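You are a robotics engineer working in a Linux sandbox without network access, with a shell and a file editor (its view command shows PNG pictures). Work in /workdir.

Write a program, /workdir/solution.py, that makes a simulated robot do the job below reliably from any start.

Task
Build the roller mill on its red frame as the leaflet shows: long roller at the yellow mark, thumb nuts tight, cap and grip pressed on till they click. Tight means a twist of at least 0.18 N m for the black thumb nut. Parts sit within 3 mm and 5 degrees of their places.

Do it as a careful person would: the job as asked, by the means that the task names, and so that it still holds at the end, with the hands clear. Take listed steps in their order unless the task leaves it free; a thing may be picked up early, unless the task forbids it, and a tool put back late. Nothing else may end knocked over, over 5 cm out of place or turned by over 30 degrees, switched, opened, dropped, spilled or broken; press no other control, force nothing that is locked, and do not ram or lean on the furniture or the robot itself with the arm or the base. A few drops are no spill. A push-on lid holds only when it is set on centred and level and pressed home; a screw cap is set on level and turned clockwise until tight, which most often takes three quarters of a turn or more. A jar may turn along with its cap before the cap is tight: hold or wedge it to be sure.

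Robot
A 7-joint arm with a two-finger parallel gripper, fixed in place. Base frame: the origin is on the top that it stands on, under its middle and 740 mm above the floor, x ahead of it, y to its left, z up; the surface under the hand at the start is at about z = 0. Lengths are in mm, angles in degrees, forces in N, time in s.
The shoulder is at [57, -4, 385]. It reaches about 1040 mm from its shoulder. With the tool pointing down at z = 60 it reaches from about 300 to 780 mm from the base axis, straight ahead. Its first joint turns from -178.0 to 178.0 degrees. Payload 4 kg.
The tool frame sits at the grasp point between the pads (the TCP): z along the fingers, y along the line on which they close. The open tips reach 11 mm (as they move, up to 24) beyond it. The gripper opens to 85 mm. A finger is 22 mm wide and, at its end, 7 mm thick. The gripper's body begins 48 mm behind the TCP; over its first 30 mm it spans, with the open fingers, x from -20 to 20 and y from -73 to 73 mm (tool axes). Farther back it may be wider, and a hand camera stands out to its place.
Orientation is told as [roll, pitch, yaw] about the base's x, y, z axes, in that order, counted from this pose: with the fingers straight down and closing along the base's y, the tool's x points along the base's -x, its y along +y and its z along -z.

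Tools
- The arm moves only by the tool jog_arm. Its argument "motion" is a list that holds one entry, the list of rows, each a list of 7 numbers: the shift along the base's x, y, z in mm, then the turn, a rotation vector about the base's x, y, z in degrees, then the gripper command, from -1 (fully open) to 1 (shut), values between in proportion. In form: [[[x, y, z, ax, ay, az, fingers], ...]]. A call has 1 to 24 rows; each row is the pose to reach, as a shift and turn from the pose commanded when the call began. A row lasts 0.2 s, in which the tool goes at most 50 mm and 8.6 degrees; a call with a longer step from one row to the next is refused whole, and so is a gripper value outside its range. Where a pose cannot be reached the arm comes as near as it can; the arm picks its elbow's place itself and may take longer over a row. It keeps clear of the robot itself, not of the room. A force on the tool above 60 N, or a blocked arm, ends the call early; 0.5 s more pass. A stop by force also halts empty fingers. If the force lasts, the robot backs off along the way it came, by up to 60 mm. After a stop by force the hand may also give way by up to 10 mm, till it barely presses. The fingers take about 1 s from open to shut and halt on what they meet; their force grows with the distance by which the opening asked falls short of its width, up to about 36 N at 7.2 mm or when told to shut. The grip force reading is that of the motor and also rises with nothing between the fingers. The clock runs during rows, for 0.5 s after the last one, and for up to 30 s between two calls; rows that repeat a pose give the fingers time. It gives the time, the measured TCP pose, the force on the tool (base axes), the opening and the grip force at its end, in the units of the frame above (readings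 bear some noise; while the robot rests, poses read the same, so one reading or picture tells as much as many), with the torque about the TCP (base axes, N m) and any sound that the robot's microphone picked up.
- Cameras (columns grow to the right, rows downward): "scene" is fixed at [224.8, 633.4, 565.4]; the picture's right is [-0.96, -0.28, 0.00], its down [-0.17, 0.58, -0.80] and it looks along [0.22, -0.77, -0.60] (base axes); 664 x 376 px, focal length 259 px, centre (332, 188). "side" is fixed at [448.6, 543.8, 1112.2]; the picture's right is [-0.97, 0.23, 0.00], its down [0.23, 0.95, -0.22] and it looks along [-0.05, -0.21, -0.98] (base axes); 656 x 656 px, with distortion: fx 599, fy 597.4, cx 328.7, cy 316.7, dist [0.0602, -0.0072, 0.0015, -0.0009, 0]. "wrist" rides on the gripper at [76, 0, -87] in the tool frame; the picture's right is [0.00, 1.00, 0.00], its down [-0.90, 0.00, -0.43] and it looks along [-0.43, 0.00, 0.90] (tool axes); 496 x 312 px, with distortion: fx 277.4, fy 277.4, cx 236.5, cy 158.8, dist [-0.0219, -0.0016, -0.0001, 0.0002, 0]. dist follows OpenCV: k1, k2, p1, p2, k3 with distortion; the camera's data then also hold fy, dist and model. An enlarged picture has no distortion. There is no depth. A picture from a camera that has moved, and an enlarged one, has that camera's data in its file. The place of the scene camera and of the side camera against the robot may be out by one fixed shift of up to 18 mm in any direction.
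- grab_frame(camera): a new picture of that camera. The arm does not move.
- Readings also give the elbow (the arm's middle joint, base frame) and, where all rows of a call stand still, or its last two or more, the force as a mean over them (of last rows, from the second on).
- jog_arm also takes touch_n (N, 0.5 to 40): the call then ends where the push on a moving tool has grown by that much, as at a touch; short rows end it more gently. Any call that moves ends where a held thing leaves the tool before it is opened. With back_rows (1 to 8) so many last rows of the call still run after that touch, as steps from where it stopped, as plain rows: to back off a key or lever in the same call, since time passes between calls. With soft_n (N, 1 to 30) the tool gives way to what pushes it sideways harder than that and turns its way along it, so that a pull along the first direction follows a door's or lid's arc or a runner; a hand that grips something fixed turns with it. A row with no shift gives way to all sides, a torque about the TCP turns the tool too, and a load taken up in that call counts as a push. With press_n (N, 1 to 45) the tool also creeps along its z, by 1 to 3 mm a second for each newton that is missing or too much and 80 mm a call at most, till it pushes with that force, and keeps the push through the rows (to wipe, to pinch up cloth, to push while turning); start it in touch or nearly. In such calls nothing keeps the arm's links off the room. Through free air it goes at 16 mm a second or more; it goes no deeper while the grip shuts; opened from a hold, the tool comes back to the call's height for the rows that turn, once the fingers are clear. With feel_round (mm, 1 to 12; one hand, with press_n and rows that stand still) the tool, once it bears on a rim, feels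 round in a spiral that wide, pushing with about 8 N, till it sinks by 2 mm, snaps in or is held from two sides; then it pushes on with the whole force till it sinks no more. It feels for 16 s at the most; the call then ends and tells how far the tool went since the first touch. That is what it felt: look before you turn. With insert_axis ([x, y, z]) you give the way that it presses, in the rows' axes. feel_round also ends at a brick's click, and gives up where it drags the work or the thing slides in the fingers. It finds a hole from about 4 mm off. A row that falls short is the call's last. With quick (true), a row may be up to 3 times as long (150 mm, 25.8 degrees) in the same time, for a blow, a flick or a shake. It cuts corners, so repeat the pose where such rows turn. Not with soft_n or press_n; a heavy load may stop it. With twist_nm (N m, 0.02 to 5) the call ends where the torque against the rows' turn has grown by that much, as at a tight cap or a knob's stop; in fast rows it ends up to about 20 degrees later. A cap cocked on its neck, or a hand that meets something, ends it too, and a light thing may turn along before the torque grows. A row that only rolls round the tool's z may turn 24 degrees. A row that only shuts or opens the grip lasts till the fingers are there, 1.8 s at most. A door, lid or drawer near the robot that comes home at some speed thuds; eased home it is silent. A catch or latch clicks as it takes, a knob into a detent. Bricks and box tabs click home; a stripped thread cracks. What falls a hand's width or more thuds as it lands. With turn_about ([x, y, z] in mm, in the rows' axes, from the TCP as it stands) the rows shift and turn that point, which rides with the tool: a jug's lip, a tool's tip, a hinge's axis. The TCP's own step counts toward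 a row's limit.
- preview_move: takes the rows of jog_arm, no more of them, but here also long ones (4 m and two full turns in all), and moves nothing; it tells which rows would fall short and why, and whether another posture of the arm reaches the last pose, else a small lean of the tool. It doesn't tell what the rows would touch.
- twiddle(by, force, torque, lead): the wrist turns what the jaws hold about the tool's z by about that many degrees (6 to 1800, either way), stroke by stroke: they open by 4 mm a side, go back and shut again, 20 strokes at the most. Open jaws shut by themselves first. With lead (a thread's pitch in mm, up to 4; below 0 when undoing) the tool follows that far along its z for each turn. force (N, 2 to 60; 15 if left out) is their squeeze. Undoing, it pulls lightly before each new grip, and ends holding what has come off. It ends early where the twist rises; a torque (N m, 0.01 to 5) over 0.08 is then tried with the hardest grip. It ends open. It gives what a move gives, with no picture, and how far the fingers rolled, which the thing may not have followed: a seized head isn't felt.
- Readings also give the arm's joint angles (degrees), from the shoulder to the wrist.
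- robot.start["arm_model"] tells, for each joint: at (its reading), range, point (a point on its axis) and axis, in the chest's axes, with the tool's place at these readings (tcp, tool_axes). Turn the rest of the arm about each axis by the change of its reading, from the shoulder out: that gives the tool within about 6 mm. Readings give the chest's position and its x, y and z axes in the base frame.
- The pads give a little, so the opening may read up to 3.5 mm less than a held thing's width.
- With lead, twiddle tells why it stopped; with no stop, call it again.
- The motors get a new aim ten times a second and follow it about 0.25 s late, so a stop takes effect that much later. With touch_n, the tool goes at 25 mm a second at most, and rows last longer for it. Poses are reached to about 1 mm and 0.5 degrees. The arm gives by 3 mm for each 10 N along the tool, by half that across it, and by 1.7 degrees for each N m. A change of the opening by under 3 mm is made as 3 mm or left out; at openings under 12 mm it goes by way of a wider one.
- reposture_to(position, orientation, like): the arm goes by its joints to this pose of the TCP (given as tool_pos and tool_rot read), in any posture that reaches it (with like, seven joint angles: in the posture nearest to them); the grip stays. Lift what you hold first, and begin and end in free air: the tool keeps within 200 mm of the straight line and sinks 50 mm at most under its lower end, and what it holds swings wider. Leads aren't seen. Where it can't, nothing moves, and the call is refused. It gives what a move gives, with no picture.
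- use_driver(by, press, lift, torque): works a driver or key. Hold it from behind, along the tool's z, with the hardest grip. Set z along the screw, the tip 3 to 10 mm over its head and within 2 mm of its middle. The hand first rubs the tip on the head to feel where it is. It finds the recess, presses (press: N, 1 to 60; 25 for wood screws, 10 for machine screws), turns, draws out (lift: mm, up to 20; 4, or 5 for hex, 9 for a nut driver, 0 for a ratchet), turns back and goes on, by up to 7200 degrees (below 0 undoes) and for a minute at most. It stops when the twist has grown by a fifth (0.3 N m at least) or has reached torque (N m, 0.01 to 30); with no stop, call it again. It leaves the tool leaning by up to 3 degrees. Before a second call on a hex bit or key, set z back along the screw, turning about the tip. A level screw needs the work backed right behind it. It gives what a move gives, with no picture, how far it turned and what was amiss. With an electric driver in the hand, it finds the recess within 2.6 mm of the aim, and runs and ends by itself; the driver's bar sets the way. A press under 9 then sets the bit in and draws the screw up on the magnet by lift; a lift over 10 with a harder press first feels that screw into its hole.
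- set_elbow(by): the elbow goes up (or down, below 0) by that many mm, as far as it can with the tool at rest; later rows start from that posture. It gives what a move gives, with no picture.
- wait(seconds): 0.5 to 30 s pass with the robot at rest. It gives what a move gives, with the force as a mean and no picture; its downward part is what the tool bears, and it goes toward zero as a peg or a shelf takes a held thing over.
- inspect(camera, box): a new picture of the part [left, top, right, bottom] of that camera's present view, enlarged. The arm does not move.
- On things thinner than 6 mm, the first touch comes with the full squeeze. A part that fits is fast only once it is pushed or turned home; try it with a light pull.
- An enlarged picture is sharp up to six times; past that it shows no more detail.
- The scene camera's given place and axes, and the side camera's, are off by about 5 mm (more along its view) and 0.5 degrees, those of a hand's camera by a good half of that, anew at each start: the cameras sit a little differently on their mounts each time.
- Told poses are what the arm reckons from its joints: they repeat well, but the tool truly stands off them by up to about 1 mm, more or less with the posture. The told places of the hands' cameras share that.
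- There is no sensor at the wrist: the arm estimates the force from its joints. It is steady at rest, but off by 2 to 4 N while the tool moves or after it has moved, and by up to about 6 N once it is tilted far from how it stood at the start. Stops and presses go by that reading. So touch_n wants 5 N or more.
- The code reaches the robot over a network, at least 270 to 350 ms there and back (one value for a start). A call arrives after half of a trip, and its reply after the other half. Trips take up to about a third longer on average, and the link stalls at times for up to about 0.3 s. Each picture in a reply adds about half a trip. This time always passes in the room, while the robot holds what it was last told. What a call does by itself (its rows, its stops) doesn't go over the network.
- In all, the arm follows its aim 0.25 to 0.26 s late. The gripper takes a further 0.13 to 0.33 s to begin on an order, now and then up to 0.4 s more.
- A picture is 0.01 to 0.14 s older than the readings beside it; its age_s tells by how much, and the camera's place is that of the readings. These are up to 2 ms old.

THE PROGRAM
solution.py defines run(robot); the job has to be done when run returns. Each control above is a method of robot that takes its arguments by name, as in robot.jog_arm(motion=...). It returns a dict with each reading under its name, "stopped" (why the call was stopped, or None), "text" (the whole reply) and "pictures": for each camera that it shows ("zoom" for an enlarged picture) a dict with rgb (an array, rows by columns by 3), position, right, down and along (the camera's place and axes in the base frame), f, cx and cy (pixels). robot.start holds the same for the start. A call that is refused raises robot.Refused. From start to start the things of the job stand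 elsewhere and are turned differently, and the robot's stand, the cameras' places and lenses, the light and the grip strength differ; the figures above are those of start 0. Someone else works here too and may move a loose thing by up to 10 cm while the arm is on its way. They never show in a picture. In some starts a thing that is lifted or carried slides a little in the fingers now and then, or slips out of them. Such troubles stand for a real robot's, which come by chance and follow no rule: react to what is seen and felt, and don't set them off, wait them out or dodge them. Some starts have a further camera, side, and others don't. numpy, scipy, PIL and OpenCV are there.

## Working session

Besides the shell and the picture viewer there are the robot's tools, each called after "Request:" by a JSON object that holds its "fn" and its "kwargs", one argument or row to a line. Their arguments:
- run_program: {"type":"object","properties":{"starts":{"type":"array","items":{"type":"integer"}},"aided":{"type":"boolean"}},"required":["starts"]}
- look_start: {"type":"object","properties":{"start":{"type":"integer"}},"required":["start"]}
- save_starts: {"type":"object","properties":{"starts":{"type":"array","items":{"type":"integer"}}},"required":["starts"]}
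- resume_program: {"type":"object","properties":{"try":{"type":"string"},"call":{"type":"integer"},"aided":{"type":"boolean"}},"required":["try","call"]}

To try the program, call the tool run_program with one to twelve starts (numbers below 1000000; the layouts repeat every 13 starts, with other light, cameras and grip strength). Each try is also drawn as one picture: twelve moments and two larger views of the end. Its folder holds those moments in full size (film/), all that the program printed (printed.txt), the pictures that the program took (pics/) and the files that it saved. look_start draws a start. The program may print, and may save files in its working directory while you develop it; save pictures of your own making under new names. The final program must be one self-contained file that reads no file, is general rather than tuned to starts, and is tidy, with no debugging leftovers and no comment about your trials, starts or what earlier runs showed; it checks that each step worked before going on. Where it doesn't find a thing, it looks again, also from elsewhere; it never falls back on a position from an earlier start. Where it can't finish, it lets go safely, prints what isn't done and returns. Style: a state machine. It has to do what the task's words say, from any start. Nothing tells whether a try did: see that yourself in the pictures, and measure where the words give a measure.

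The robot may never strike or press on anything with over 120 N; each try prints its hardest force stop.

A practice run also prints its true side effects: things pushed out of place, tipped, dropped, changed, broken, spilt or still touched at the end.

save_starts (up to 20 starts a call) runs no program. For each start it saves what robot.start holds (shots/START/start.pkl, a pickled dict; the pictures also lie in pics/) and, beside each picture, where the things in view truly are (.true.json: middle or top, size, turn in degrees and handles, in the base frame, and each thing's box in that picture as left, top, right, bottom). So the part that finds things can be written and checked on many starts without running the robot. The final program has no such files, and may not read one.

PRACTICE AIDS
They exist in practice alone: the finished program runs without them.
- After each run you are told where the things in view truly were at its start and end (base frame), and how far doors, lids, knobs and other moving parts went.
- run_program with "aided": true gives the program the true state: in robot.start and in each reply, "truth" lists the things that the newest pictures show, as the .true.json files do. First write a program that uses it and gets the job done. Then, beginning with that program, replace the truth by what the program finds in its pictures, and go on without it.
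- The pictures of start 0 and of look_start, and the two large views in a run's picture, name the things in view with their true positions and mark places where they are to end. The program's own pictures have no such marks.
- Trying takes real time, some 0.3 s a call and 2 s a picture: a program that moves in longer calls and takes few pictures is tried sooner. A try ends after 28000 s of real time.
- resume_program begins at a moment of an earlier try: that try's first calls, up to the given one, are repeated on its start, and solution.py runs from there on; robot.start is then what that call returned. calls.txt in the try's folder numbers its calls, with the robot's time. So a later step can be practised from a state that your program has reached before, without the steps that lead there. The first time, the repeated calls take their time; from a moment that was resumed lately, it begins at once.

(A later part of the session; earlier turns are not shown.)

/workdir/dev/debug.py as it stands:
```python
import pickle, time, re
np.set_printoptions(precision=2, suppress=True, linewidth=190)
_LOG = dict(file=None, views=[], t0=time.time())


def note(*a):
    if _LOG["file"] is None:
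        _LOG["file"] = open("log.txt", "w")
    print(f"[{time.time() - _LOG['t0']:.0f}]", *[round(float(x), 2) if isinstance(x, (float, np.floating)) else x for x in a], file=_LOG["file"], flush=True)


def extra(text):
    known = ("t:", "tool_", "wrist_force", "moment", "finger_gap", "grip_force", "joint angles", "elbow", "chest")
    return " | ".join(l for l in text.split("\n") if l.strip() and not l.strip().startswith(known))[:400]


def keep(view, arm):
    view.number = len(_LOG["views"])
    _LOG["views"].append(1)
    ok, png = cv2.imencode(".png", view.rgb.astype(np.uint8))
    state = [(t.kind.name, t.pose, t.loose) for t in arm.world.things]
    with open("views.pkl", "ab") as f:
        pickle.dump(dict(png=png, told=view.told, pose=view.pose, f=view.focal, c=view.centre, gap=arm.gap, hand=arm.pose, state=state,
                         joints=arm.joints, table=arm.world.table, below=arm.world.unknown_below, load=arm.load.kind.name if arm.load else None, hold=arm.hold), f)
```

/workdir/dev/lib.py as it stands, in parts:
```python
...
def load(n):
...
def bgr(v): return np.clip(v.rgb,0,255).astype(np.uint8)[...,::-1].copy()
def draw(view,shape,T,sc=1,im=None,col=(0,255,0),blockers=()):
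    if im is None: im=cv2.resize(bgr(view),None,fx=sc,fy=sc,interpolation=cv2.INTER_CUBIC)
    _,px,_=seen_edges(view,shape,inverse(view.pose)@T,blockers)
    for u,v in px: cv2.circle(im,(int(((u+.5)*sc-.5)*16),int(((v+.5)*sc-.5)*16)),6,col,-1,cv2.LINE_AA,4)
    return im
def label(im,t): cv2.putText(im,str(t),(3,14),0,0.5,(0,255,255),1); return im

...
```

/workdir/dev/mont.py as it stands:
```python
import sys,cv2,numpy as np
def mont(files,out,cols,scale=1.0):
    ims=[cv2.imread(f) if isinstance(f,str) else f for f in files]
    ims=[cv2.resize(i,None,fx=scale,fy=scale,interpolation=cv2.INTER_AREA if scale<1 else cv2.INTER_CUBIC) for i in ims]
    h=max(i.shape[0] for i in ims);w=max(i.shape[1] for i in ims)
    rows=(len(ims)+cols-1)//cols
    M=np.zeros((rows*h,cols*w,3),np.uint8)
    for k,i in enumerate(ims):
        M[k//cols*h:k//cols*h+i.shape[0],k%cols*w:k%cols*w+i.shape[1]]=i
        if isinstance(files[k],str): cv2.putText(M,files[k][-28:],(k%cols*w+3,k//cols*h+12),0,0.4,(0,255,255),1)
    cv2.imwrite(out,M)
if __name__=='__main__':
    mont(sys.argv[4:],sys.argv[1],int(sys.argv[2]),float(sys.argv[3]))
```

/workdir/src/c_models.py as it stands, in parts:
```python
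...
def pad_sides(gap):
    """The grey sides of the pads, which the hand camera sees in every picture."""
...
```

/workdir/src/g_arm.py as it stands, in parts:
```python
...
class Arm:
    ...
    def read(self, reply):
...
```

Request:
{"fn": "run_program", "kwargs": {
  "starts": [1,2,3,4,5,6,7,9,10,11,12,21]
}}

```text
start 1: the program ran to its end; ended at 94 s after 68 calls; force stops 0; side effects: none; picture: runs/013_start1/film.png
truly, at the start (base frame, mm): bronze bush middle [644.0, 418.0, 9.0], turned -129.0 degrees; bronze bush middle [641.0, 83.0, 9.0], turned 56.0 degrees; long drive roller middle [735.0, 135.0, 69.0], turned 125.0 degrees; roller washer middle [683.0, 337.0, 39.0], turned 178.0 degrees; spacer tube middle [738.0, 335.0, 65.0], turned 178.0 degrees; cheek panel middle [733.0, 220.0, 65.0], turned 178.0 degrees; roller gear middle [415.0, 386.0, 10.0], turned 25.0 degrees; bronze bush middle [383.0, 103.0, 9.0], turned -61.0 degrees; bronze bush middle [483.0, 129.0, 9.0], turned -26.0 degrees; short idler roller middle [595.0, 133.0, 60.0], turned 35.0 degrees; roller washer middle [680.0, 282.0, 39.0], turned 178.0 degrees; spacer tube middle [735.0, 280.0, 65.0], turned 178.0 degrees; cheek panel middle [683.0, 222.0, 65.0], turned 178.0 degrees; roller gear middle [63.0, 306.0, 10.0], turned -3.0 degrees; bearing plate middle [249.0, 103.0, 6.0], turned 164.0 degrees; crank arm middle [175.0, 251.0, 18.0], turned -61.0 degrees
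truly, at the end (base frame, mm): bronze bush middle [644.0, 418.0, 9.0], turned -129.0 degrees; bronze bush middle [641.0, 83.0, 9.0], turned 56.0 degrees; long drive roller middle [735.0, 135.0, 69.0], turned 125.0 degrees; roller washer middle [683.0, 337.0, 39.0], turned 178.0 degrees; spacer tube middle [738.0, 335.0, 65.0], turned 178.0 degrees; cheek panel middle [733.0, 220.0, 65.0], turned 178.0 degrees; roller gear middle [415.0, 386.0, 10.0], turned 25.0 degrees; bronze bush middle [383.0, 103.0, 9.0], turned -61.0 degrees; bronze bush middle [483.0, 129.0, 9.0], turned -26.0 degrees; short idler roller middle [595.0, 133.0, 60.0], turned 35.0 degrees; roller washer middle [680.0, 282.0, 39.0], turned 178.0 degrees; spacer tube middle [735.0, 280.0, 65.0], turned 178.0 degrees; cheek panel middle [683.0, 222.0, 65.0], turned 178.0 degrees; roller gear middle [63.0, 306.0, 10.0], turned -3.0 degrees; bearing plate middle [249.0, 103.0, 6.0], turned 164.0 degrees; crank arm middle [175.0, 251.0, 18.0], turned -61.0 degrees

start 2: the program ran to its end; ended at 92 s after 67 calls; force stops 0; side effects: none; picture: runs/013_start2/film.png
truly, at the start (base frame, mm): bronze bush middle [448.0, 82.0, 9.0], turned -46.0 degrees; bronze bush middle [817.0, 356.0, 9.0], turned -24.0 degrees; long drive roller middle [562.0, 153.0, 69.0], turned 168.0 degrees; roller washer middle [697.0, 260.0, 39.0], turned -159.0 degrees; spacer tube middle [749.0, 280.0, 65.0], turned -159.0 degrees; cheek panel middle [790.0, 172.0, 65.0], turned -159.0 degrees; roller gear middle [257.0, 354.0, 10.0], turned -113.0 degrees; bronze bush middle [387.0, 432.0, 9.0], turned 41.0 degrees; bronze bush middle [476.0, 316.0, 9.0], turned 138.0 degrees; short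 idler roller middle [481.0, 144.0, 60.0], turned 103.0 degrees; roller washer middle [717.0, 208.0, 39.0], turned -159.0 degrees; spacer tube middle [769.0, 228.0, 65.0], turned -159.0 degrees; cheek panel middle [744.0, 154.0, 65.0], turned -159.0 degrees; roller gear middle [365.0, 49.0, 10.0], turned -31.0 degrees; bearing plate middle [191.0, 107.0, 6.0], turned -163.0 degrees; crank arm middle [-31.0, 285.0, 18.0], turned -90.0 degrees
truly, at the end (base frame, mm): bronze bush middle [448.0, 82.0, 9.0], turned -46.0 degrees; bronze bush middle [817.0, 356.0, 9.0], turned -24.0 degrees; long drive roller middle [562.0, 153.0, 69.0], turned 168.0 degrees; roller washer middle [697.0, 260.0, 39.0], turned -159.0 degrees; spacer tube middle [749.0, 280.0, 65.0], turned -159.0 degrees; cheek panel middle [790.0, 172.0, 65.0], turned -159.0 degrees; roller gear middle [257.0, 354.0, 10.0], turned -113.0 degrees; bronze bush middle [387.0, 432.0, 9.0], turned 41.0 degrees; bronze bush middle [476.0, 316.0, 9.0], turned 138.0 degrees; short idler roller middle [481.0, 144.0, 60.0], turned 103.0 degrees; roller washer middle [717.0, 208.0, 39.0], turned -159.0 degrees; spacer tube middle [769.0, 228.0, 65.0], turned -159.0 degrees; cheek panel middle [744.0, 154.0, 65.0], turned -159.0 degrees; roller gear middle [365.0, 49.0, 10.0], turned -31.0 degrees; bearing plate middle [191.0, 107.0, 6.0], turned -163.0 degrees; crank arm middle [-31.0, 285.0, 18.0], turned -90.0 degrees

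start 3: the program crashed; ended at 25 s after 10 calls; force stops 0; side effects: none; picture: runs/013_start3/film.png
truly, at the start (base frame, mm): bronze bush middle [357.0, 435.0, 9.0], turned 121.0 degrees; bronze bush middle [506.0, 493.0, 9.0], turned 87.0 degrees; long drive roller middle [705.0, 185.0, 69.0], turned -128.0 degrees; roller washer middle [698.0, 397.0, 39.0], turned 173.0 degrees; spacer tube middle [753.0, 390.0, 65.0], turned 173.0 degrees; cheek panel middle [738.0, 276.0, 65.0], turned 173.0 degrees; roller gear middle [455.0, 162.0, 10.0], turned 164.0 degrees; bronze bush middle [491.0, 363.0, 9.0], turned -66.0 degrees; bronze bush middle [487.0, 257.0, 23.0], turned -34.0 degrees; short idler roller middle [589.0, 125.0, 60.0], turned -35.0 degrees; roller washer middle [691.0, 342.0, 39.0], turned 173.0 degrees; spacer tube middle [746.0, 335.0, 65.0], turned 173.0 degrees; cheek panel middle [689.0, 282.0, 65.0], turned 173.0 degrees; roller gear middle [35.0, 480.0, 10.0], turned 87.0 degrees; bearing plate middle [261.0, 138.0, 6.0], turned 19.0 degrees; crank arm middle [114.0, 458.0, 18.0], turned 78.0 degrees
truly, at the end (base frame, mm): bronze bush middle [357.0, 435.0, 9.0], turned 121.0 degrees; bronze bush middle [506.0, 493.0, 9.0], turned 87.0 degrees; long drive roller middle [705.0, 185.0, 69.0], turned -128.0 degrees; roller washer middle [698.0, 397.0, 39.0], turned 173.0 degrees; spacer tube middle [753.0, 390.0, 65.0], turned 173.0 degrees; cheek panel middle [738.0, 276.0, 65.0], turned 173.0 degrees; roller gear middle [455.0, 162.0, 10.0], turned 164.0 degrees; bronze bush middle [491.0, 363.0, 9.0], turned -66.0 degrees; bronze bush middle [487.0, 257.0, 23.0], turned -34.0 degrees; short idler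 roller middle [589.0, 125.0, 60.0], turned -35.0 degrees; roller washer middle [691.0, 342.0, 39.0], turned 173.0 degrees; spacer tube middle [746.0, 335.0, 65.0], turned 173.0 degrees; cheek panel middle [689.0, 282.0, 65.0], turned 173.0 degrees; roller gear middle [35.0, 480.0, 10.0], turned 87.0 degrees; bearing plate middle [261.0, 138.0, 6.0], turned 19.0 degrees; crank arm middle [114.0, 458.0, 18.0], turned 78.0 degrees
Traceback (most recent call last):
  File "solution.py", line 1060, in run
    wide=fi.calibrate()
  File "solution.py", line 1007, in calibrate
    if camera.go_see(frame.pose[:3, 3], SURVEY_DISTANCE, 25, bearing(frame.pose[:3, 0]) + turn):
                     ^^^^^^^^^^
AttributeError: 'NoneType' object has no attribute 'pose'

start 4: the program crashed; ended at 49 s after 23 calls; force stops 0; side effects: none; picture: runs/013_start4/film.png
truly, at the start (base frame, mm): bronze bush middle [354.0, 487.0, 9.0], turned -174.0 degrees; bronze bush middle [503.0, 184.0, 9.0], turned 57.0 degrees; long drive roller middle [665.0, 167.0, 69.0], turned 113.0 degrees; roller washer middle [653.0, 375.0, 39.0], turned -178.0 degrees; spacer tube middle [708.0, 377.0, 65.0], turned -178.0 degrees; cheek panel middle [712.0, 262.0, 65.0], turned -178.0 degrees; roller gear middle [1.0, 286.0, 10.0], turned -157.0 degrees; bronze bush middle [506.0, 452.0, 9.0], turned -130.0 degrees; bronze bush middle [417.0, 126.0, 9.0], turned -139.0 degrees; short idler roller middle [568.0, 132.0, 60.0], turned 22.0 degrees; roller washer middle [655.0, 320.0, 39.0], turned -178.0 degrees; spacer tube middle [710.0, 322.0, 65.0], turned -178.0 degrees; cheek panel middle [662.0, 260.0, 65.0], turned -178.0 degrees; roller gear middle [173.0, 353.0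, 10.0], turned 4.0 degrees; bearing plate middle [177.0, 119.0, 6.0], turned -178.0 degrees; crank arm middle [54.0, 429.0, 18.0], turned 97.0 degrees
truly, at the end (base frame, mm): bronze bush middle [354.0, 487.0, 9.0], turned -174.0 degrees; bronze bush middle [503.0, 184.0, 9.0], turned 57.0 degrees; long drive roller middle [665.0, 167.0, 69.0], turned 113.0 degrees; roller washer middle [653.0, 375.0, 39.0], turned -178.0 degrees; spacer tube middle [708.0, 377.0, 65.0], turned -178.0 degrees; cheek panel middle [712.0, 262.0, 65.0], turned -178.0 degrees; roller gear middle [1.0, 286.0, 10.0], turned -157.0 degrees; bronze bush middle [506.0, 452.0, 9.0], turned -130.0 degrees; bronze bush middle [417.0, 126.0, 9.0], turned -139.0 degrees; short idler roller middle [568.0, 132.0, 60.0], turned 22.0 degrees; roller washer middle [655.0, 320.0, 39.0], turned -178.0 degrees; spacer tube middle [710.0, 322.0, 65.0], turned -178.0 degrees; cheek panel middle [662.0, 260.0, 65.0], turned -178.0 degrees; roller gear middle [173.0, 353.0, 10.0], turned 4.0 degrees; bearing plate middle [177.0, 119.0, 6.0], turned -178.0 degrees; crank arm middle [54.0, 429.0, 18.0], turned 97.0 degrees
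Traceback (most recent call last):
  File "solution.py", line 1060, in run
    wide=fi.calibrate()
  File "solution.py", line 1012, in calibrate
    raise Trouble("the camera could not be calibrated")
<run_path>.Trouble: the camera could not be calibrated

start 5: the program ran to its end; ended at 86 s after 64 calls; force stops 0; side effects: none; picture: runs/013_start5/film.png
truly, at the start (base frame, mm): bronze bush middle [420.0, -195.0, 9.0], turned -96.0 degrees; bronze bush middle [692.0, 12.0, 9.0], turned 80.0 degrees; long drive roller middle [560.0, -312.0, 69.0], turned 61.0 degrees; roller washer middle [744.0, -205.0, 39.0], turned 136.0 degrees; spacer tube middle [783.0, -243.0, 65.0], turned 136.0 degrees; cheek panel middle [703.0, -326.0, 65.0], turned 136.0 degrees; roller gear middle [330.0, -85.0, 10.0], turned -54.0 degrees; bronze bush middle [813.0, -150.0, 9.0], turned 49.0 degrees; bronze bush middle [523.0, -3.0, 9.0], turned -65.0 degrees; short idler roller middle [478.0, -250.0, 60.0], turned 36.0 degrees; roller washer middle [705.0, -244.0, 39.0], turned 136.0 degrees; spacer tube middle [745.0, -283.0, 65.0], turned 136.0 degrees; cheek panel middle [667.0, -291.0, 65.0], turned 136.0 degrees; roller gear middle [303.0, 246.0, 10.0], turned 103.0 degrees; bearing plate middle [218.0, 152.0, 6.0], turned 163.0 degrees; crank arm middle [257.0, 292.0, 18.0], turned 44.0 degrees
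truly, at the end (base frame, mm): bronze bush middle [420.0, -195.0, 9.0], turned -96.0 degrees; bronze bush middle [692.0, 12.0, 9.0], turned 80.0 degrees; long drive roller middle [560.0, -312.0, 69.0], turned 61.0 degrees; roller washer middle [744.0, -205.0, 39.0], turned 136.0 degrees; spacer tube middle [783.0, -243.0, 65.0], turned 136.0 degrees; cheek panel middle [703.0, -326.0, 65.0], turned 136.0 degrees; roller gear middle [330.0, -85.0, 10.0], turned -54.0 degrees; bronze bush middle [813.0, -150.0, 9.0], turned 49.0 degrees; bronze bush middle [523.0, -3.0, 9.0], turned -65.0 degrees; short idler roller middle [478.0, -250.0, 60.0], turned 36.0 degrees; roller washer middle [705.0, -244.0, 39.0], turned 136.0 degrees; spacer tube middle [745.0, -283.0, 65.0], turned 136.0 degrees; cheek panel middle [667.0, -291.0, 65.0], turned 136.0 degrees; roller gear middle [303.0, 246.0, 10.0], turned 103.0 degrees; bearing plate middle [218.0, 152.0, 6.0], turned 163.0 degrees; crank arm middle [257.0, 292.0, 18.0], turned 44.0 degrees

start 6: the program ran to its end; ended at 89 s after 71 calls; force stops 0; side effects: none; picture: runs/013_start6/film.png
truly, at the start (base frame, mm): bronze bush middle [514.0, 427.0, 10.0], turned 12.0 degrees; bronze bush middle [519.0, 322.0, 9.0], turned 130.0 degrees; long drive roller middle [621.0, 95.0, 69.0], turned -161.0 degrees; roller washer middle [729.0, 309.0, 39.0], turned 165.0 degrees; spacer tube middle [782.0, 294.0, 65.0], turned 165.0 degrees; cheek panel middle [752.0, 183.0, 65.0], turned 165.0 degrees; roller gear middle [479.0, 384.0, 10.0], turned 106.0 degrees; bronze bush middle [688.0, 110.0, 9.0], turned 96.0 degrees; bronze bush middle [489.0, 133.0, 9.0], turned -124.0 degrees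; short idler roller middle [588.0, 91.0, 16.0], turned -11.0 degrees; roller washer middle [715.0, 256.0, 39.0], turned 165.0 degrees; spacer tube middle [768.0, 241.0, 65.0], turned 165.0 degrees; cheek panel middle [704.0, 197.0, 65.0], turned 165.0 degrees; roller gear middle [251.0, 291.0, 10.0], turned 96.0 degrees; bearing plate middle [183.0, 128.0, 6.0], turned -6.0 degrees; crank arm middle [85.0, 272.0, 18.0], turned 65.0 degrees
truly, at the end (base frame, mm): bronze bush middle [514.0, 427.0, 10.0], turned 12.0 degrees; bronze bush middle [519.0, 322.0, 9.0], turned 130.0 degrees; long drive roller middle [621.0, 95.0, 69.0], turned -161.0 degrees; roller washer middle [729.0, 309.0, 39.0], turned 165.0 degrees; spacer tube middle [782.0, 294.0, 65.0], turned 165.0 degrees; cheek panel middle [752.0, 183.0, 65.0], turned 165.0 degrees; roller gear middle [479.0, 384.0, 10.0], turned 106.0 degrees; bronze bush middle [688.0, 110.0, 9.0], turned 96.0 degrees; bronze bush middle [489.0, 133.0, 9.0], turned -124.0 degrees; short idler roller middle [588.0, 91.0, 16.0], turned -11.0 degrees; roller washer middle [715.0, 256.0, 39.0], turned 165.0 degrees; spacer tube middle [768.0, 241.0, 65.0], turned 165.0 degrees; cheek panel middle [704.0, 197.0, 65.0], turned 165.0 degrees; roller gear middle [251.0, 291.0, 10.0], turned 96.0 degrees; bearing plate middle [183.0, 128.0, 6.0], turned -6.0 degrees; crank arm middle [85.0, 272.0, 18.0], turned 65.0 degrees

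start 7: the program crashed; ended at 18 s after 11 calls; force stops 0; side effects: none; picture: runs/013_start7/film.png
truly, at the start (base frame, mm): bronze bush middle [365.0, 373.0, 9.0], turned 88.0 degrees; bronze bush middle [536.0, 294.0, 9.0], turned 145.0 degrees; long drive roller middle [656.0, 167.0, 69.0], turned 33.0 degrees; roller washer middle [696.0, 374.0, 39.0], turned 176.0 degrees; spacer tube middle [751.0, 370.0, 65.0], turned 176.0 degrees; cheek panel middle [743.0, 255.0, 65.0], turned 176.0 degrees; roller gear middle [161.0, 403.0, 10.0], turned -103.0 degrees; bronze bush middle [751.0, 176.0, 9.0], turned 20.0 degrees; bronze bush middle [774.0, 460.0, 9.0], turned -94.0 degrees; short idler roller middle [577.0, 166.0, 60.0], turned 13.0 degrees; roller washer middle [692.0, 319.0, 39.0], turned 176.0 degrees; spacer tube middle [747.0, 315.0, 65.0], turned 176.0 degrees; cheek panel middle [693.0, 259.0, 65.0], turned 176.0 degrees; roller gear middle [-61.0, 326.0, 10.0], turned -62.0 degrees; bearing plate middle [90.0, 301.0, 6.0], turned -170.0 degrees; crank arm middle [408.0, 425.0, 18.0], turned 70.0 degrees
truly, at the end (base frame, mm): bronze bush middle [365.0, 373.0, 9.0], turned 88.0 degrees; bronze bush middle [536.0, 294.0, 9.0], turned 145.0 degrees; long drive roller middle [656.0, 167.0, 69.0], turned 33.0 degrees; roller washer middle [696.0, 374.0, 39.0], turned 176.0 degrees; spacer tube middle [751.0, 370.0, 65.0], turned 176.0 degrees; cheek panel middle [743.0, 255.0, 65.0], turned 176.0 degrees; roller gear middle [161.0, 403.0, 10.0], turned -103.0 degrees; bronze bush middle [751.0, 176.0, 9.0], turned 20.0 degrees; bronze bush middle [774.0, 460.0, 9.0], turned -94.0 degrees; short idler roller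 middle [577.0, 166.0, 60.0], turned 13.0 degrees; roller washer middle [692.0, 319.0, 39.0], turned 176.0 degrees; spacer tube middle [747.0, 315.0, 65.0], turned 176.0 degrees; cheek panel middle [693.0, 259.0, 65.0], turned 176.0 degrees; roller gear middle [-61.0, 326.0, 10.0], turned -62.0 degrees; bearing plate middle [90.0, 301.0, 6.0], turned -170.0 degrees; crank arm middle [408.0, 425.0, 18.0], turned 70.0 degrees
Traceback (most recent call last):
  File "solution.py", line 1060, in run
    wide=fi.calibrate()
  File "solution.py", line 1007, in calibrate
    if camera.go_see(frame.pose[:3, 3], SURVEY_DISTANCE, 25, bearing(frame.pose[:3, 0]) + turn):
                     ^^^^^^^^^^
AttributeError: 'NoneType' object has no attribute 'pose'

start 9: the program ran to its end; ended at 75 s after 56 calls; force stops 0; side effects: none; picture: runs/013_start9/film.png
truly, at the start (base frame, mm): bronze bush middle [469.0, 25.0, 9.0], turned -119.0 degrees; bronze bush middle [602.0, 24.0, 9.0], turned 139.0 degrees; long drive roller middle [559.0, -35.0, 69.0], turned 7.0 degrees; roller washer middle [736.0, 259.0, 39.0], turned 179.0 degrees; spacer tube middle [791.0, 258.0, 65.0], turned 179.0 degrees; cheek panel middle [790.0, 143.0, 65.0], turned 179.0 degrees; roller gear middle [381.0, 294.0, 10.0], turned 136.0 degrees; bronze bush middle [457.0, 231.0, 9.0], turned -175.0 degrees; bronze bush middle [392.0, 25.0, 9.0], turned -110.0 degrees; short idler roller middle [519.0, 33.0, 16.0], turned -179.0 degrees; roller washer middle [736.0, 204.0, 39.0], turned 179.0 degrees; spacer tube middle [791.0, 203.0, 65.0], turned 179.0 degrees; cheek panel middle [740.0, 144.0, 65.0], turned 179.0 degrees; roller gear middle [192.0, 241.0, 10.0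], turned -110.0 degrees; bearing plate middle [230.0, -14.0, 6.0], turned -176.0 degrees; crank arm middle [150.0, 132.0, 18.0], turned -135.0 degrees
truly, at the end (base frame, mm): bronze bush middle [469.0, 25.0, 9.0], turned -119.0 degrees; bronze bush middle [602.0, 24.0, 9.0], turned 139.0 degrees; long drive roller middle [559.0, -35.0, 69.0], turned 7.0 degrees; roller washer middle [736.0, 259.0, 39.0], turned 179.0 degrees; spacer tube middle [791.0, 258.0, 65.0], turned 179.0 degrees; cheek panel middle [790.0, 143.0, 65.0], turned 179.0 degrees; roller gear middle [381.0, 294.0, 10.0], turned 136.0 degrees; bronze bush middle [457.0, 231.0, 9.0], turned -175.0 degrees; bronze bush middle [392.0, 25.0, 9.0], turned -110.0 degrees; short idler roller middle [519.0, 33.0, 16.0], turned -179.0 degrees; roller washer middle [736.0, 204.0, 39.0], turned 179.0 degrees; spacer tube middle [791.0, 203.0, 65.0], turned 179.0 degrees; cheek panel middle [740.0, 144.0, 65.0], turned 179.0 degrees; roller gear middle [192.0, 241.0, 10.0], turned -110.0 degrees; bearing plate middle [230.0, -14.0, 6.0], turned -176.0 degrees; crank arm middle [150.0, 132.0, 18.0], turned -135.0 degrees

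start 10: the program ran to its end; ended at 93 s after 68 calls; force stops 0; side effects: none; picture: runs/013_start10/film.png
truly, at the start (base frame, mm): bronze bush middle [618.0, 422.0, 9.0], turned -87.0 degrees; bronze bush middle [520.0, 278.0, 9.0], turned -110.0 degrees; long drive roller middle [561.0, 136.0, 69.0], turned -65.0 degrees; roller washer middle [714.0, 333.0, 39.0], turned 171.0 degrees; spacer tube middle [768.0, 324.0, 65.0], turned 171.0 degrees; cheek panel middle [750.0, 210.0, 65.0], turned 171.0 degrees; roller gear middle [304.0, 343.0, 10.0], turned 22.0 degrees; bronze bush middle [508.0, 82.0, 9.0], turned 90.0 degrees; bronze bush middle [627.0, 85.0, 9.0], turned -97.0 degrees; short idler roller middle [497.0, 191.0, 74.0], turned 167.0 degrees; roller washer middle [705.0, 278.0, 39.0], turned 171.0 degrees; spacer tube middle [759.0, 270.0, 65.0], turned 171.0 degrees; cheek panel middle [700.0, 218.0, 65.0], turned 171.0 degrees; roller gear middle [235.0, 112.0, 10.0], turned 150.0 degrees; bearing plate middle [386.0, 97.0, 6.0], turned 178.0 degrees; crank arm middle [169.0, 206.0, 18.0], turned -156.0 degrees
truly, at the end (base frame, mm): bronze bush middle [618.0, 422.0, 9.0], turned -87.0 degrees; bronze bush middle [520.0, 278.0, 9.0], turned -110.0 degrees; long drive roller middle [561.0, 136.0, 69.0], turned -65.0 degrees; roller washer middle [714.0, 333.0, 39.0], turned 171.0 degrees; spacer tube middle [768.0, 324.0, 65.0], turned 171.0 degrees; cheek panel middle [750.0, 210.0, 65.0], turned 171.0 degrees; roller gear middle [304.0, 343.0, 10.0], turned 22.0 degrees; bronze bush middle [508.0, 82.0, 9.0], turned 90.0 degrees; bronze bush middle [627.0, 85.0, 9.0], turned -97.0 degrees; short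 idler roller middle [497.0, 191.0, 74.0], turned 167.0 degrees; roller washer middle [705.0, 278.0, 39.0], turned 171.0 degrees; spacer tube middle [759.0, 270.0, 65.0], turned 171.0 degrees; cheek panel middle [700.0, 218.0, 65.0], turned 171.0 degrees; roller gear middle [235.0, 112.0, 10.0], turned 150.0 degrees; bearing plate middle [386.0, 97.0, 6.0], turned 178.0 degrees; crank arm middle [169.0, 206.0, 18.0], turned -156.0 degrees

start 11: the program crashed; ended at 14 s after 10 calls; force stops 0; side effects: none; picture: runs/013_start11/film.png
truly, at the start (base frame, mm): bronze bush middle [327.0, 362.0, 9.0], turned 122.0 degrees; bronze bush middle [385.0, 357.0, 9.0], turned 94.0 degrees; long drive roller middle [725.0, 117.0, 69.0], turned 34.0 degrees; roller washer middle [715.0, 322.0, 39.0], turned 180.0 degrees; spacer tube middle [770.0, 322.0, 65.0], turned 180.0 degrees; cheek panel middle [770.0, 207.0, 65.0], turned 180.0 degrees; roller gear middle [393.0, 106.0, 10.0], turned -42.0 degrees; bronze bush middle [513.0, 148.0, 9.0], turned -172.0 degrees; bronze bush middle [610.0, 409.0, 9.0], turned 26.0 degrees; short idler roller middle [643.0, 121.0, 60.0], turned -158.0 degrees; roller washer middle [715.0, 267.0, 39.0], turned 180.0 degrees; spacer tube middle [770.0, 267.0, 65.0], turned 180.0 degrees; cheek panel middle [720.0, 207.0, 65.0], turned 180.0 degrees; roller gear middle [219.0, 308.0, 10.0], turned 3.0 degrees; bearing plate middle [238.0, 127.0, 6.0], turned 112.0 degrees; crank arm middle [-21.0, 377.0, 18.0], turned -69.0 degrees
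truly, at the end (base frame, mm): bronze bush middle [327.0, 362.0, 9.0], turned 122.0 degrees; bronze bush middle [385.0, 357.0, 9.0], turned 94.0 degrees; long drive roller middle [725.0, 117.0, 69.0], turned 34.0 degrees; roller washer middle [715.0, 322.0, 39.0], turned 180.0 degrees; spacer tube middle [770.0, 322.0, 65.0], turned 180.0 degrees; cheek panel middle [770.0, 207.0, 65.0], turned 180.0 degrees; roller gear middle [393.0, 106.0, 10.0], turned -42.0 degrees; bronze bush middle [513.0, 148.0, 9.0], turned -172.0 degrees; bronze bush middle [610.0, 409.0, 9.0], turned 26.0 degrees; short idler roller middle [643.0, 121.0, 60.0], turned -158.0 degrees; roller washer middle [715.0, 267.0, 39.0], turned 180.0 degrees; spacer tube middle [770.0, 267.0, 65.0], turned 180.0 degrees; cheek panel middle [720.0, 207.0, 65.0], turned 180.0 degrees; roller gear middle [219.0, 308.0, 10.0], turned 3.0 degrees; bearing plate middle [238.0, 127.0, 6.0], turned 112.0 degrees; crank arm middle [-21.0, 377.0, 18.0], turned -69.0 degrees
Traceback (most recent call last):
  File "solution.py", line 1060, in run
    wide=fi.calibrate()
  File "solution.py", line 1007, in calibrate
    if camera.go_see(frame.pose[:3, 3], SURVEY_DISTANCE, 25, bearing(frame.pose[:3, 0]) + turn):
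                     ^^^^^^^^^^
AttributeError: 'NoneType' object has no attribute 'pose'

start 12: the program ran to its end; ended at 95 s after 72 calls; force stops 0; side effects: none; picture: runs/013_start12/film.png
truly, at the start (base frame, mm): bronze bush middle [418.0, 303.0, 9.0], turned 62.0 degrees; bronze bush middle [374.0, 366.0, 9.0], turned 160.0 degrees; long drive roller middle [689.0, 133.0, 69.0], turned -107.0 degrees; roller washer middle [666.0, 347.0, 39.0], turned -169.0 degrees; spacer tube middle [720.0, 357.0, 65.0], turned -169.0 degrees; cheek panel middle [741.0, 244.0, 65.0], turned -169.0 degrees; roller gear middle [373.0, 111.0, 10.0], turned 36.0 degrees; bronze bush middle [817.0, 339.0, 9.0], turned 62.0 degrees; bronze bush middle [330.0, 337.0, 9.0], turned 7.0 degrees; short idler roller middle [614.0, 161.0, 60.0], turned 98.0 degrees; roller washer middle [676.0, 293.0, 39.0], turned -169.0 degrees; spacer tube middle [730.0, 303.0, 65.0], turned -169.0 degrees; cheek panel middle [692.0, 235.0, 65.0], turned -169.0 degrees; roller gear middle [255.0, 299.0, 10.0], turned -72.0 degrees; bearing plate middle [194.0, 168.0, 6.0], turned 143.0 degrees; crank arm middle [224.0, 390.0, 18.0], turned -26.0 degrees
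truly, at the end (base frame, mm): bronze bush middle [418.0, 303.0, 9.0], turned 62.0 degrees; bronze bush middle [374.0, 366.0, 9.0], turned 160.0 degrees; long drive roller middle [689.0, 133.0, 69.0], turned -107.0 degrees; roller washer middle [666.0, 347.0, 39.0], turned -169.0 degrees; spacer tube middle [720.0, 357.0, 65.0], turned -169.0 degrees; cheek panel middle [741.0, 244.0, 65.0], turned -169.0 degrees; roller gear middle [373.0, 111.0, 10.0], turned 36.0 degrees; bronze bush middle [817.0, 339.0, 9.0], turned 62.0 degrees; bronze bush middle [330.0, 337.0, 9.0], turned 7.0 degrees; short idler roller middle [614.0, 161.0, 60.0], turned 98.0 degrees; roller washer middle [676.0, 293.0, 39.0], turned -169.0 degrees; spacer tube middle [730.0, 303.0, 65.0], turned -169.0 degrees; cheek panel middle [692.0, 235.0, 65.0], turned -169.0 degrees; roller gear middle [255.0, 299.0, 10.0], turned -72.0 degrees; bearing plate middle [194.0, 168.0, 6.0], turned 143.0 degrees; crank arm middle [224.0, 390.0, 18.0], turned -26.0 degrees

start 21: the program crashed; ended at 47 s after 23 calls; force stops 0; side effects: none; picture: runs/013_start21/film.png
truly, at the start (base frame, mm): bronze bush middle [330.0, 303.0, 9.0], turned -8.0 degrees; bronze bush middle [424.0, 333.0, 9.0], turned -113.0 degrees; long drive roller middle [618.0, 95.0, 69.0], turned -173.0 degrees; roller washer middle [669.0, 299.0, 39.0], turned -178.0 degrees; spacer tube middle [724.0, 301.0, 65.0], turned -178.0 degrees; cheek panel middle [728.0, 186.0, 65.0], turned -178.0 degrees; roller gear middle [468.0, 109.0, 10.0], turned 57.0 degrees; bronze bush middle [796.0, 338.0, 9.0], turned 12.0 degrees; bronze bush middle [640.0, 381.0, 9.0], turned 89.0 degrees; short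 idler roller middle [553.0, 90.0, 60.0], turned 94.0 degrees; roller washer middle [671.0, 244.0, 39.0], turned -178.0 degrees; spacer tube middle [726.0, 246.0, 65.0], turned -178.0 degrees; cheek panel middle [678.0, 185.0, 65.0], turned -178.0 degrees; roller gear middle [187.0, 291.0, 10.0], turned 146.0 degrees; bearing plate middle [-72.0, 307.0, 6.0], turned 1.0 degrees; crank arm middle [278.0, 88.0, 18.0], turned -64.0 degrees
truly, at the end (base frame, mm): bronze bush middle [330.0, 303.0, 9.0], turned -8.0 degrees; bronze bush middle [424.0, 333.0, 9.0], turned -113.0 degrees; long drive roller middle [618.0, 95.0, 69.0], turned -173.0 degrees; roller washer middle [669.0, 299.0, 39.0], turned -178.0 degrees; spacer tube middle [724.0, 301.0, 65.0], turned -178.0 degrees; cheek panel middle [728.0, 186.0, 65.0], turned -178.0 degrees; roller gear middle [468.0, 109.0, 10.0], turned 57.0 degrees; bronze bush middle [796.0, 338.0, 9.0], turned 12.0 degrees; bronze bush middle [640.0, 381.0, 9.0], turned 89.0 degrees; short idler roller middle [553.0, 90.0, 60.0], turned 94.0 degrees; roller washer middle [671.0, 244.0, 39.0], turned -178.0 degrees; spacer tube middle [726.0, 246.0, 65.0], turned -178.0 degrees; cheek panel middle [678.0, 185.0, 65.0], turned -178.0 degrees; roller gear middle [187.0, 291.0, 10.0], turned 146.0 degrees; bearing plate middle [-72.0, 307.0, 6.0], turned 1.0 degrees; crank arm middle [278.0, 88.0, 18.0], turned -64.0 degrees
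Traceback (most recent call last):
  File "solution.py", line 1060, in run
    wide=fi.calibrate()
  File "solution.py", line 1012, in calibrate
    raise Trouble("the camera could not be calibrated")
<run_path>.Trouble: the camera could not be calibrated
```

```bash
cd /workdir; for s in 1 2 3 4 5 6 7 9 10 11 12 21; do echo "== $s"; grep -E "target|board frame|mounting|leaflet|trouble|no view" runs/013_start$s/log.txt | cut -c1-150 | sed 's/  */ /g'; done | cut -c1-140; sed -i 's/def rundir(n): .*/def rundir(n): return sorted(glob.glob(f"\/workdir\/runs\/{int(str(n).split(chr(95))[0]):03d}_start{str(n).split(chr(95))[1] if chr(95) in str(n) else chr(42)}"))[0]/' dev/lib.py
cat > dev/t3.py <<'E'
exec(open('dev/lib.py').read())
ims=[]
for s in (3,7,11): ims.append(label(bgr(load(f'13_{s}')[0]),s))
for s in (4,21):
    V=load(f'13_{s}')
    for i in (2,3,4,5): ims.append(label(draw(V[i],pad_sides(V[i].d['gap']),V[i].d['hand']),(s,i)))
mont(ims,'view/a.png',4,.8)
E
python dev/t3.py
```

```text
== 1
[1] target [194.49 347.62 0. ]
[4] board frame [0.71, 0.71, 0.71, 0.74, 0.74, 0.74]
[21] mounting [ 0.65 -1.37 -0.64] [-0.17 -0.17 0.06] [392.5 220.38 -3.21] [ 0.02 -0.01 0.01] [0.86 0.79 0.7 0.68 0.68 0.69] [ 0.08 0.09 -0.0
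[22] mounting [ 0.84 -1.65 -0.85] [-0.28 -0.22 0.34] [392.48 220.45 -2.34] [ 0.08 -0.05 -0.25] [0.91 0.88 0.77 0.82 0.8 0.85] [ 0.13 0.25 0.
[23] leaflet [ 56.35 -214.66 6.65] [30.92 0.75 3.02] [0.59, 0.59, 0.58, 0.58, 0.58, 0.58, 0.58, 0.58]
== 2
[1] target [234.01 353.36 0. ]
[5] board frame [0.15, 0.16, 0.18, 0.21, 0.21, 0.22, 0.64, 0.64, 0.64, 0.68, 0.68, 0.68]
[24] mounting [-1.22 -3.61 -0.54] [-0.37 0.14 0.14] [390.92 219.67 -7.84] [ 0.01 -0. -0.37] [0.76 0.79 0.63 0.62 0.65 0.63] [ 0.01 -0.04 -0.
[25] mounting [-1.07 -3.48 -1.39] [-0.42 0.12 0.15] [390.93 219.64 -7.17] [ 0.08 -0.02 -0.37] [0.79 0.79 0.72 0.77 0.72 0.8 ] [ 0.02 -0.01 -
[26] leaflet [ 45.88 -237.08 6. ] [30.65 0.78 3.41] [0.6, 0.6, 0.6, 0.59, 0.6, 0.6, 0.6, 0.6]
== 3
[1] target [117.04 365.91 0. ]
[5] board frame []
== 4
[1] target [206.99 391.88 0. ]
[6] board frame [0.21, 0.21, 0.23, 0.23, 0.24, 0.24, 0.66, 0.66, 0.66, 0.69, 0.7, 0.7]
[25] mounting [-0.22 -3.1 -1.89] [ 0.34 -0.12 -0.01] [341.03 270.55 -6.63] [ 0.01 -0.01 -0.1 ] [0. 0. 0.67 0.65 0.66 0.65] [ 0.06 -0.04 -0.0
[25] mounting [ 0.16 -3.38 -2.18] [ 0.28 -0.17 -0.05] [341.05 270.56 -6.76] [ 0.04 -0.01 -0.07] [0. 0. 0.75 0.81 0.77 0.83] [ 0.07 -0.08 -0.
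== 5
[0] target [325.65 222.04 0. ]
[4] board frame [0.21, 0.21, 0.22, 0.23, 0.25, 0.26, 0.69, 0.7, 0.7, 0.76, 0.76, 0.76]
[21] mounting [-1.91 -0.2 6.25] [0.29 0.06 0.09] [431.02 -50.67 -2.37] [ 0. 0. -45.1] [0.9 0.83 0.7 0.69 0.66 0.7 ] [ 0.03 -0.05 -0.09 -0.06
[22] mounting [-2.16 -0.02 6.18] [ 0.28 0.11 -0.09] [431.01 -50.6 -2.5 ] [ 0.01 -0.01 -44.92] [0.9 0.61 0.78 0.84 0.79 0.85] [ 0.09 0. -0.1 
[23] leaflet [ 78.27 -208.19 6.86] [31.03 0.13 1.19] [0.88, 0.87, 0.87, 0.88, 0.87, 0.88, 0.87, 0.88]
== 6
[0] target [243.05 359.13 0. ]
[3] board frame [0.68, 0.68, 0.68, 0.7, 0.7, 0.7]
[20] mounting [-3.77 -0.14 -0.49] [-0.16 1.02 -0.25] [391.35 219.99 -1.79] [ 0. -0. -0.17] [0.41 0.63 0.67 0.67 0.71 0.69] [-0.06 -0.08 0.02
[20] mounting [-4.51 -0.74 -0.93] [-0.32 1.22 -1.28] [391.33 220.09 -0.69] [0.03 0.03 0.88] [0.47 0.36 0.74 0.8 0.8 0.82] [-0.12 -0.03 0.02 
[21] leaflet [ -11.32 -216.77 4.38] [29.94 1.2 5.45] [0.58, 0.58, 0.58, 0.58, 0.58, 0.58, 0.58, 0.58]
== 7
[1] target [ 52.55 356.65 0. ]
[4] board frame [0.18, 0.18, 0.21, 0.21, 0.21, 0.21]
== 9
[1] target [281.19 256.88 0. ]
[5] board frame [0.14, 0.16, 0.22, 0.22, 0.22, 0.24, 0.64, 0.64, 0.64, 0.67, 0.67, 0.67]
[20] mounting [-1.95 0.64 3.05] [ 0.01 0.27 -0.03] [390.15 121.3 -1.75] [ 0.01 -0. 0.06] [0.82 0.8 0.66 0.65 0.67 0.65] [-0.03 0.04 -0.09 0
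[20] mounting [-2.24 0.79 2.94] [ 0. 0.33 -0.25] [390.14 121.26 -1.75] [ 0.05 -0.01 0.27] [0.86 0.62 0.74 0.8 0.76 0.82] [ 0.05 0.09 -0.07 0
[22] leaflet [ -34.73 -214.16 5.63] [30.49 0.13 0.24] [0.84, 0.84, 0.84, 0.84, 0.84, 0.84, 0.84, 0.84]
[37] no view (-330, 60)
== 10
[0] target [331.17 342.95 0. ]
[6] board frame [0.1, 0.13, 0.18, 0.19, 0.2, 0.21, 0.21, 0.21, 0.26, 0.27, 0.27, 0.27, 0.63, 0.63, 0.63, 0.65, 0.65, 0.65]
[23] mounting [-2.09 0.03 -1.56] [0.06 0.13 0.01] [390.99 220.59 -2.1 ] [ 0.01 -0.01 -0.1 ] [0.83 0.82 0.64 0.58 0.6 0.63] [-0.04 -0.03 -0.0
[24] mounting [-2.09 0.03 -1.81] [0.02 0.12 0.04] [391.06 220.58 -1.78] [ 0.04 -0.04 -0.11] [0.83 0.84 0.72 0.73 0.72 0.78] [-0.17 0.05 -0.1
[25] leaflet [ -16.32 -219.36 4.4 ] [29.95 -0.75 -3.23] [0.88, 0.88, 0.88, 0.88, 0.88, 0.88, 0.88, 0.88]
== 11
[0] target [-28.07 349.97 0. ]
[2] board frame []
== 12
[1] target [173.21 364.9 0. ]
[6] board frame [0.19, 0.19, 0.23, 0.23, 0.23, 0.23, 0.74, 0.74, 0.74, 0.76, 0.76, 0.76]
[22] mounting [-2.02 -0.87 0.67] [-0.09 0.3 -0.08] [391.12 220.54 -3.03] [0.02 0. 0.05] [0.87 0.83 0.7 0.65 0.68 0.68] [-0.06 -0.13 -0.08 0.
[22] mounting [-2.02 -0.82 0.41] [-0.16 0.29 -0.04] [391.09 220.62 -2.02] [0.06 0.02 0.02] [0.87 0.74 0.77 0.8 0.81 0.83] [-0.03 -0.08 -0.09
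[23] leaflet [ 53.77 -174.22 6.09] [30.69 -1.38 -5.55] [0.82, 0.81, 0.82, 0.82, 0.83, 0.81, 0.82, 0.81]
== 21
[1] target [163.51 351.05 0. ]
[5] board frame [0.19, 0.19, 0.21, 0.21, 0.22, 0.23, 0.68, 0.68, 0.68, 0.7, 0.7, 0.7]
[21] mounting [ 0.09 -2.62 -1.07] [0.05 0.14 0.05] [338.37 218.73 -2.41] [ 0. 0.02 -0.3 ] [0. 0. 0.68 0.67 0.67 0.68] [-0.02 -0. -0.14 -0.01
[21] mounting [-0.22 -3.58 -1.5 ] [-0.14 0.18 0.09] [338.39 218.7 -1.72] [ 0.01 0.05 -0.31] [0. 0. 0.77 0.81 0.79 0.83] [ 0.01 -0.07 -0.16 -
```

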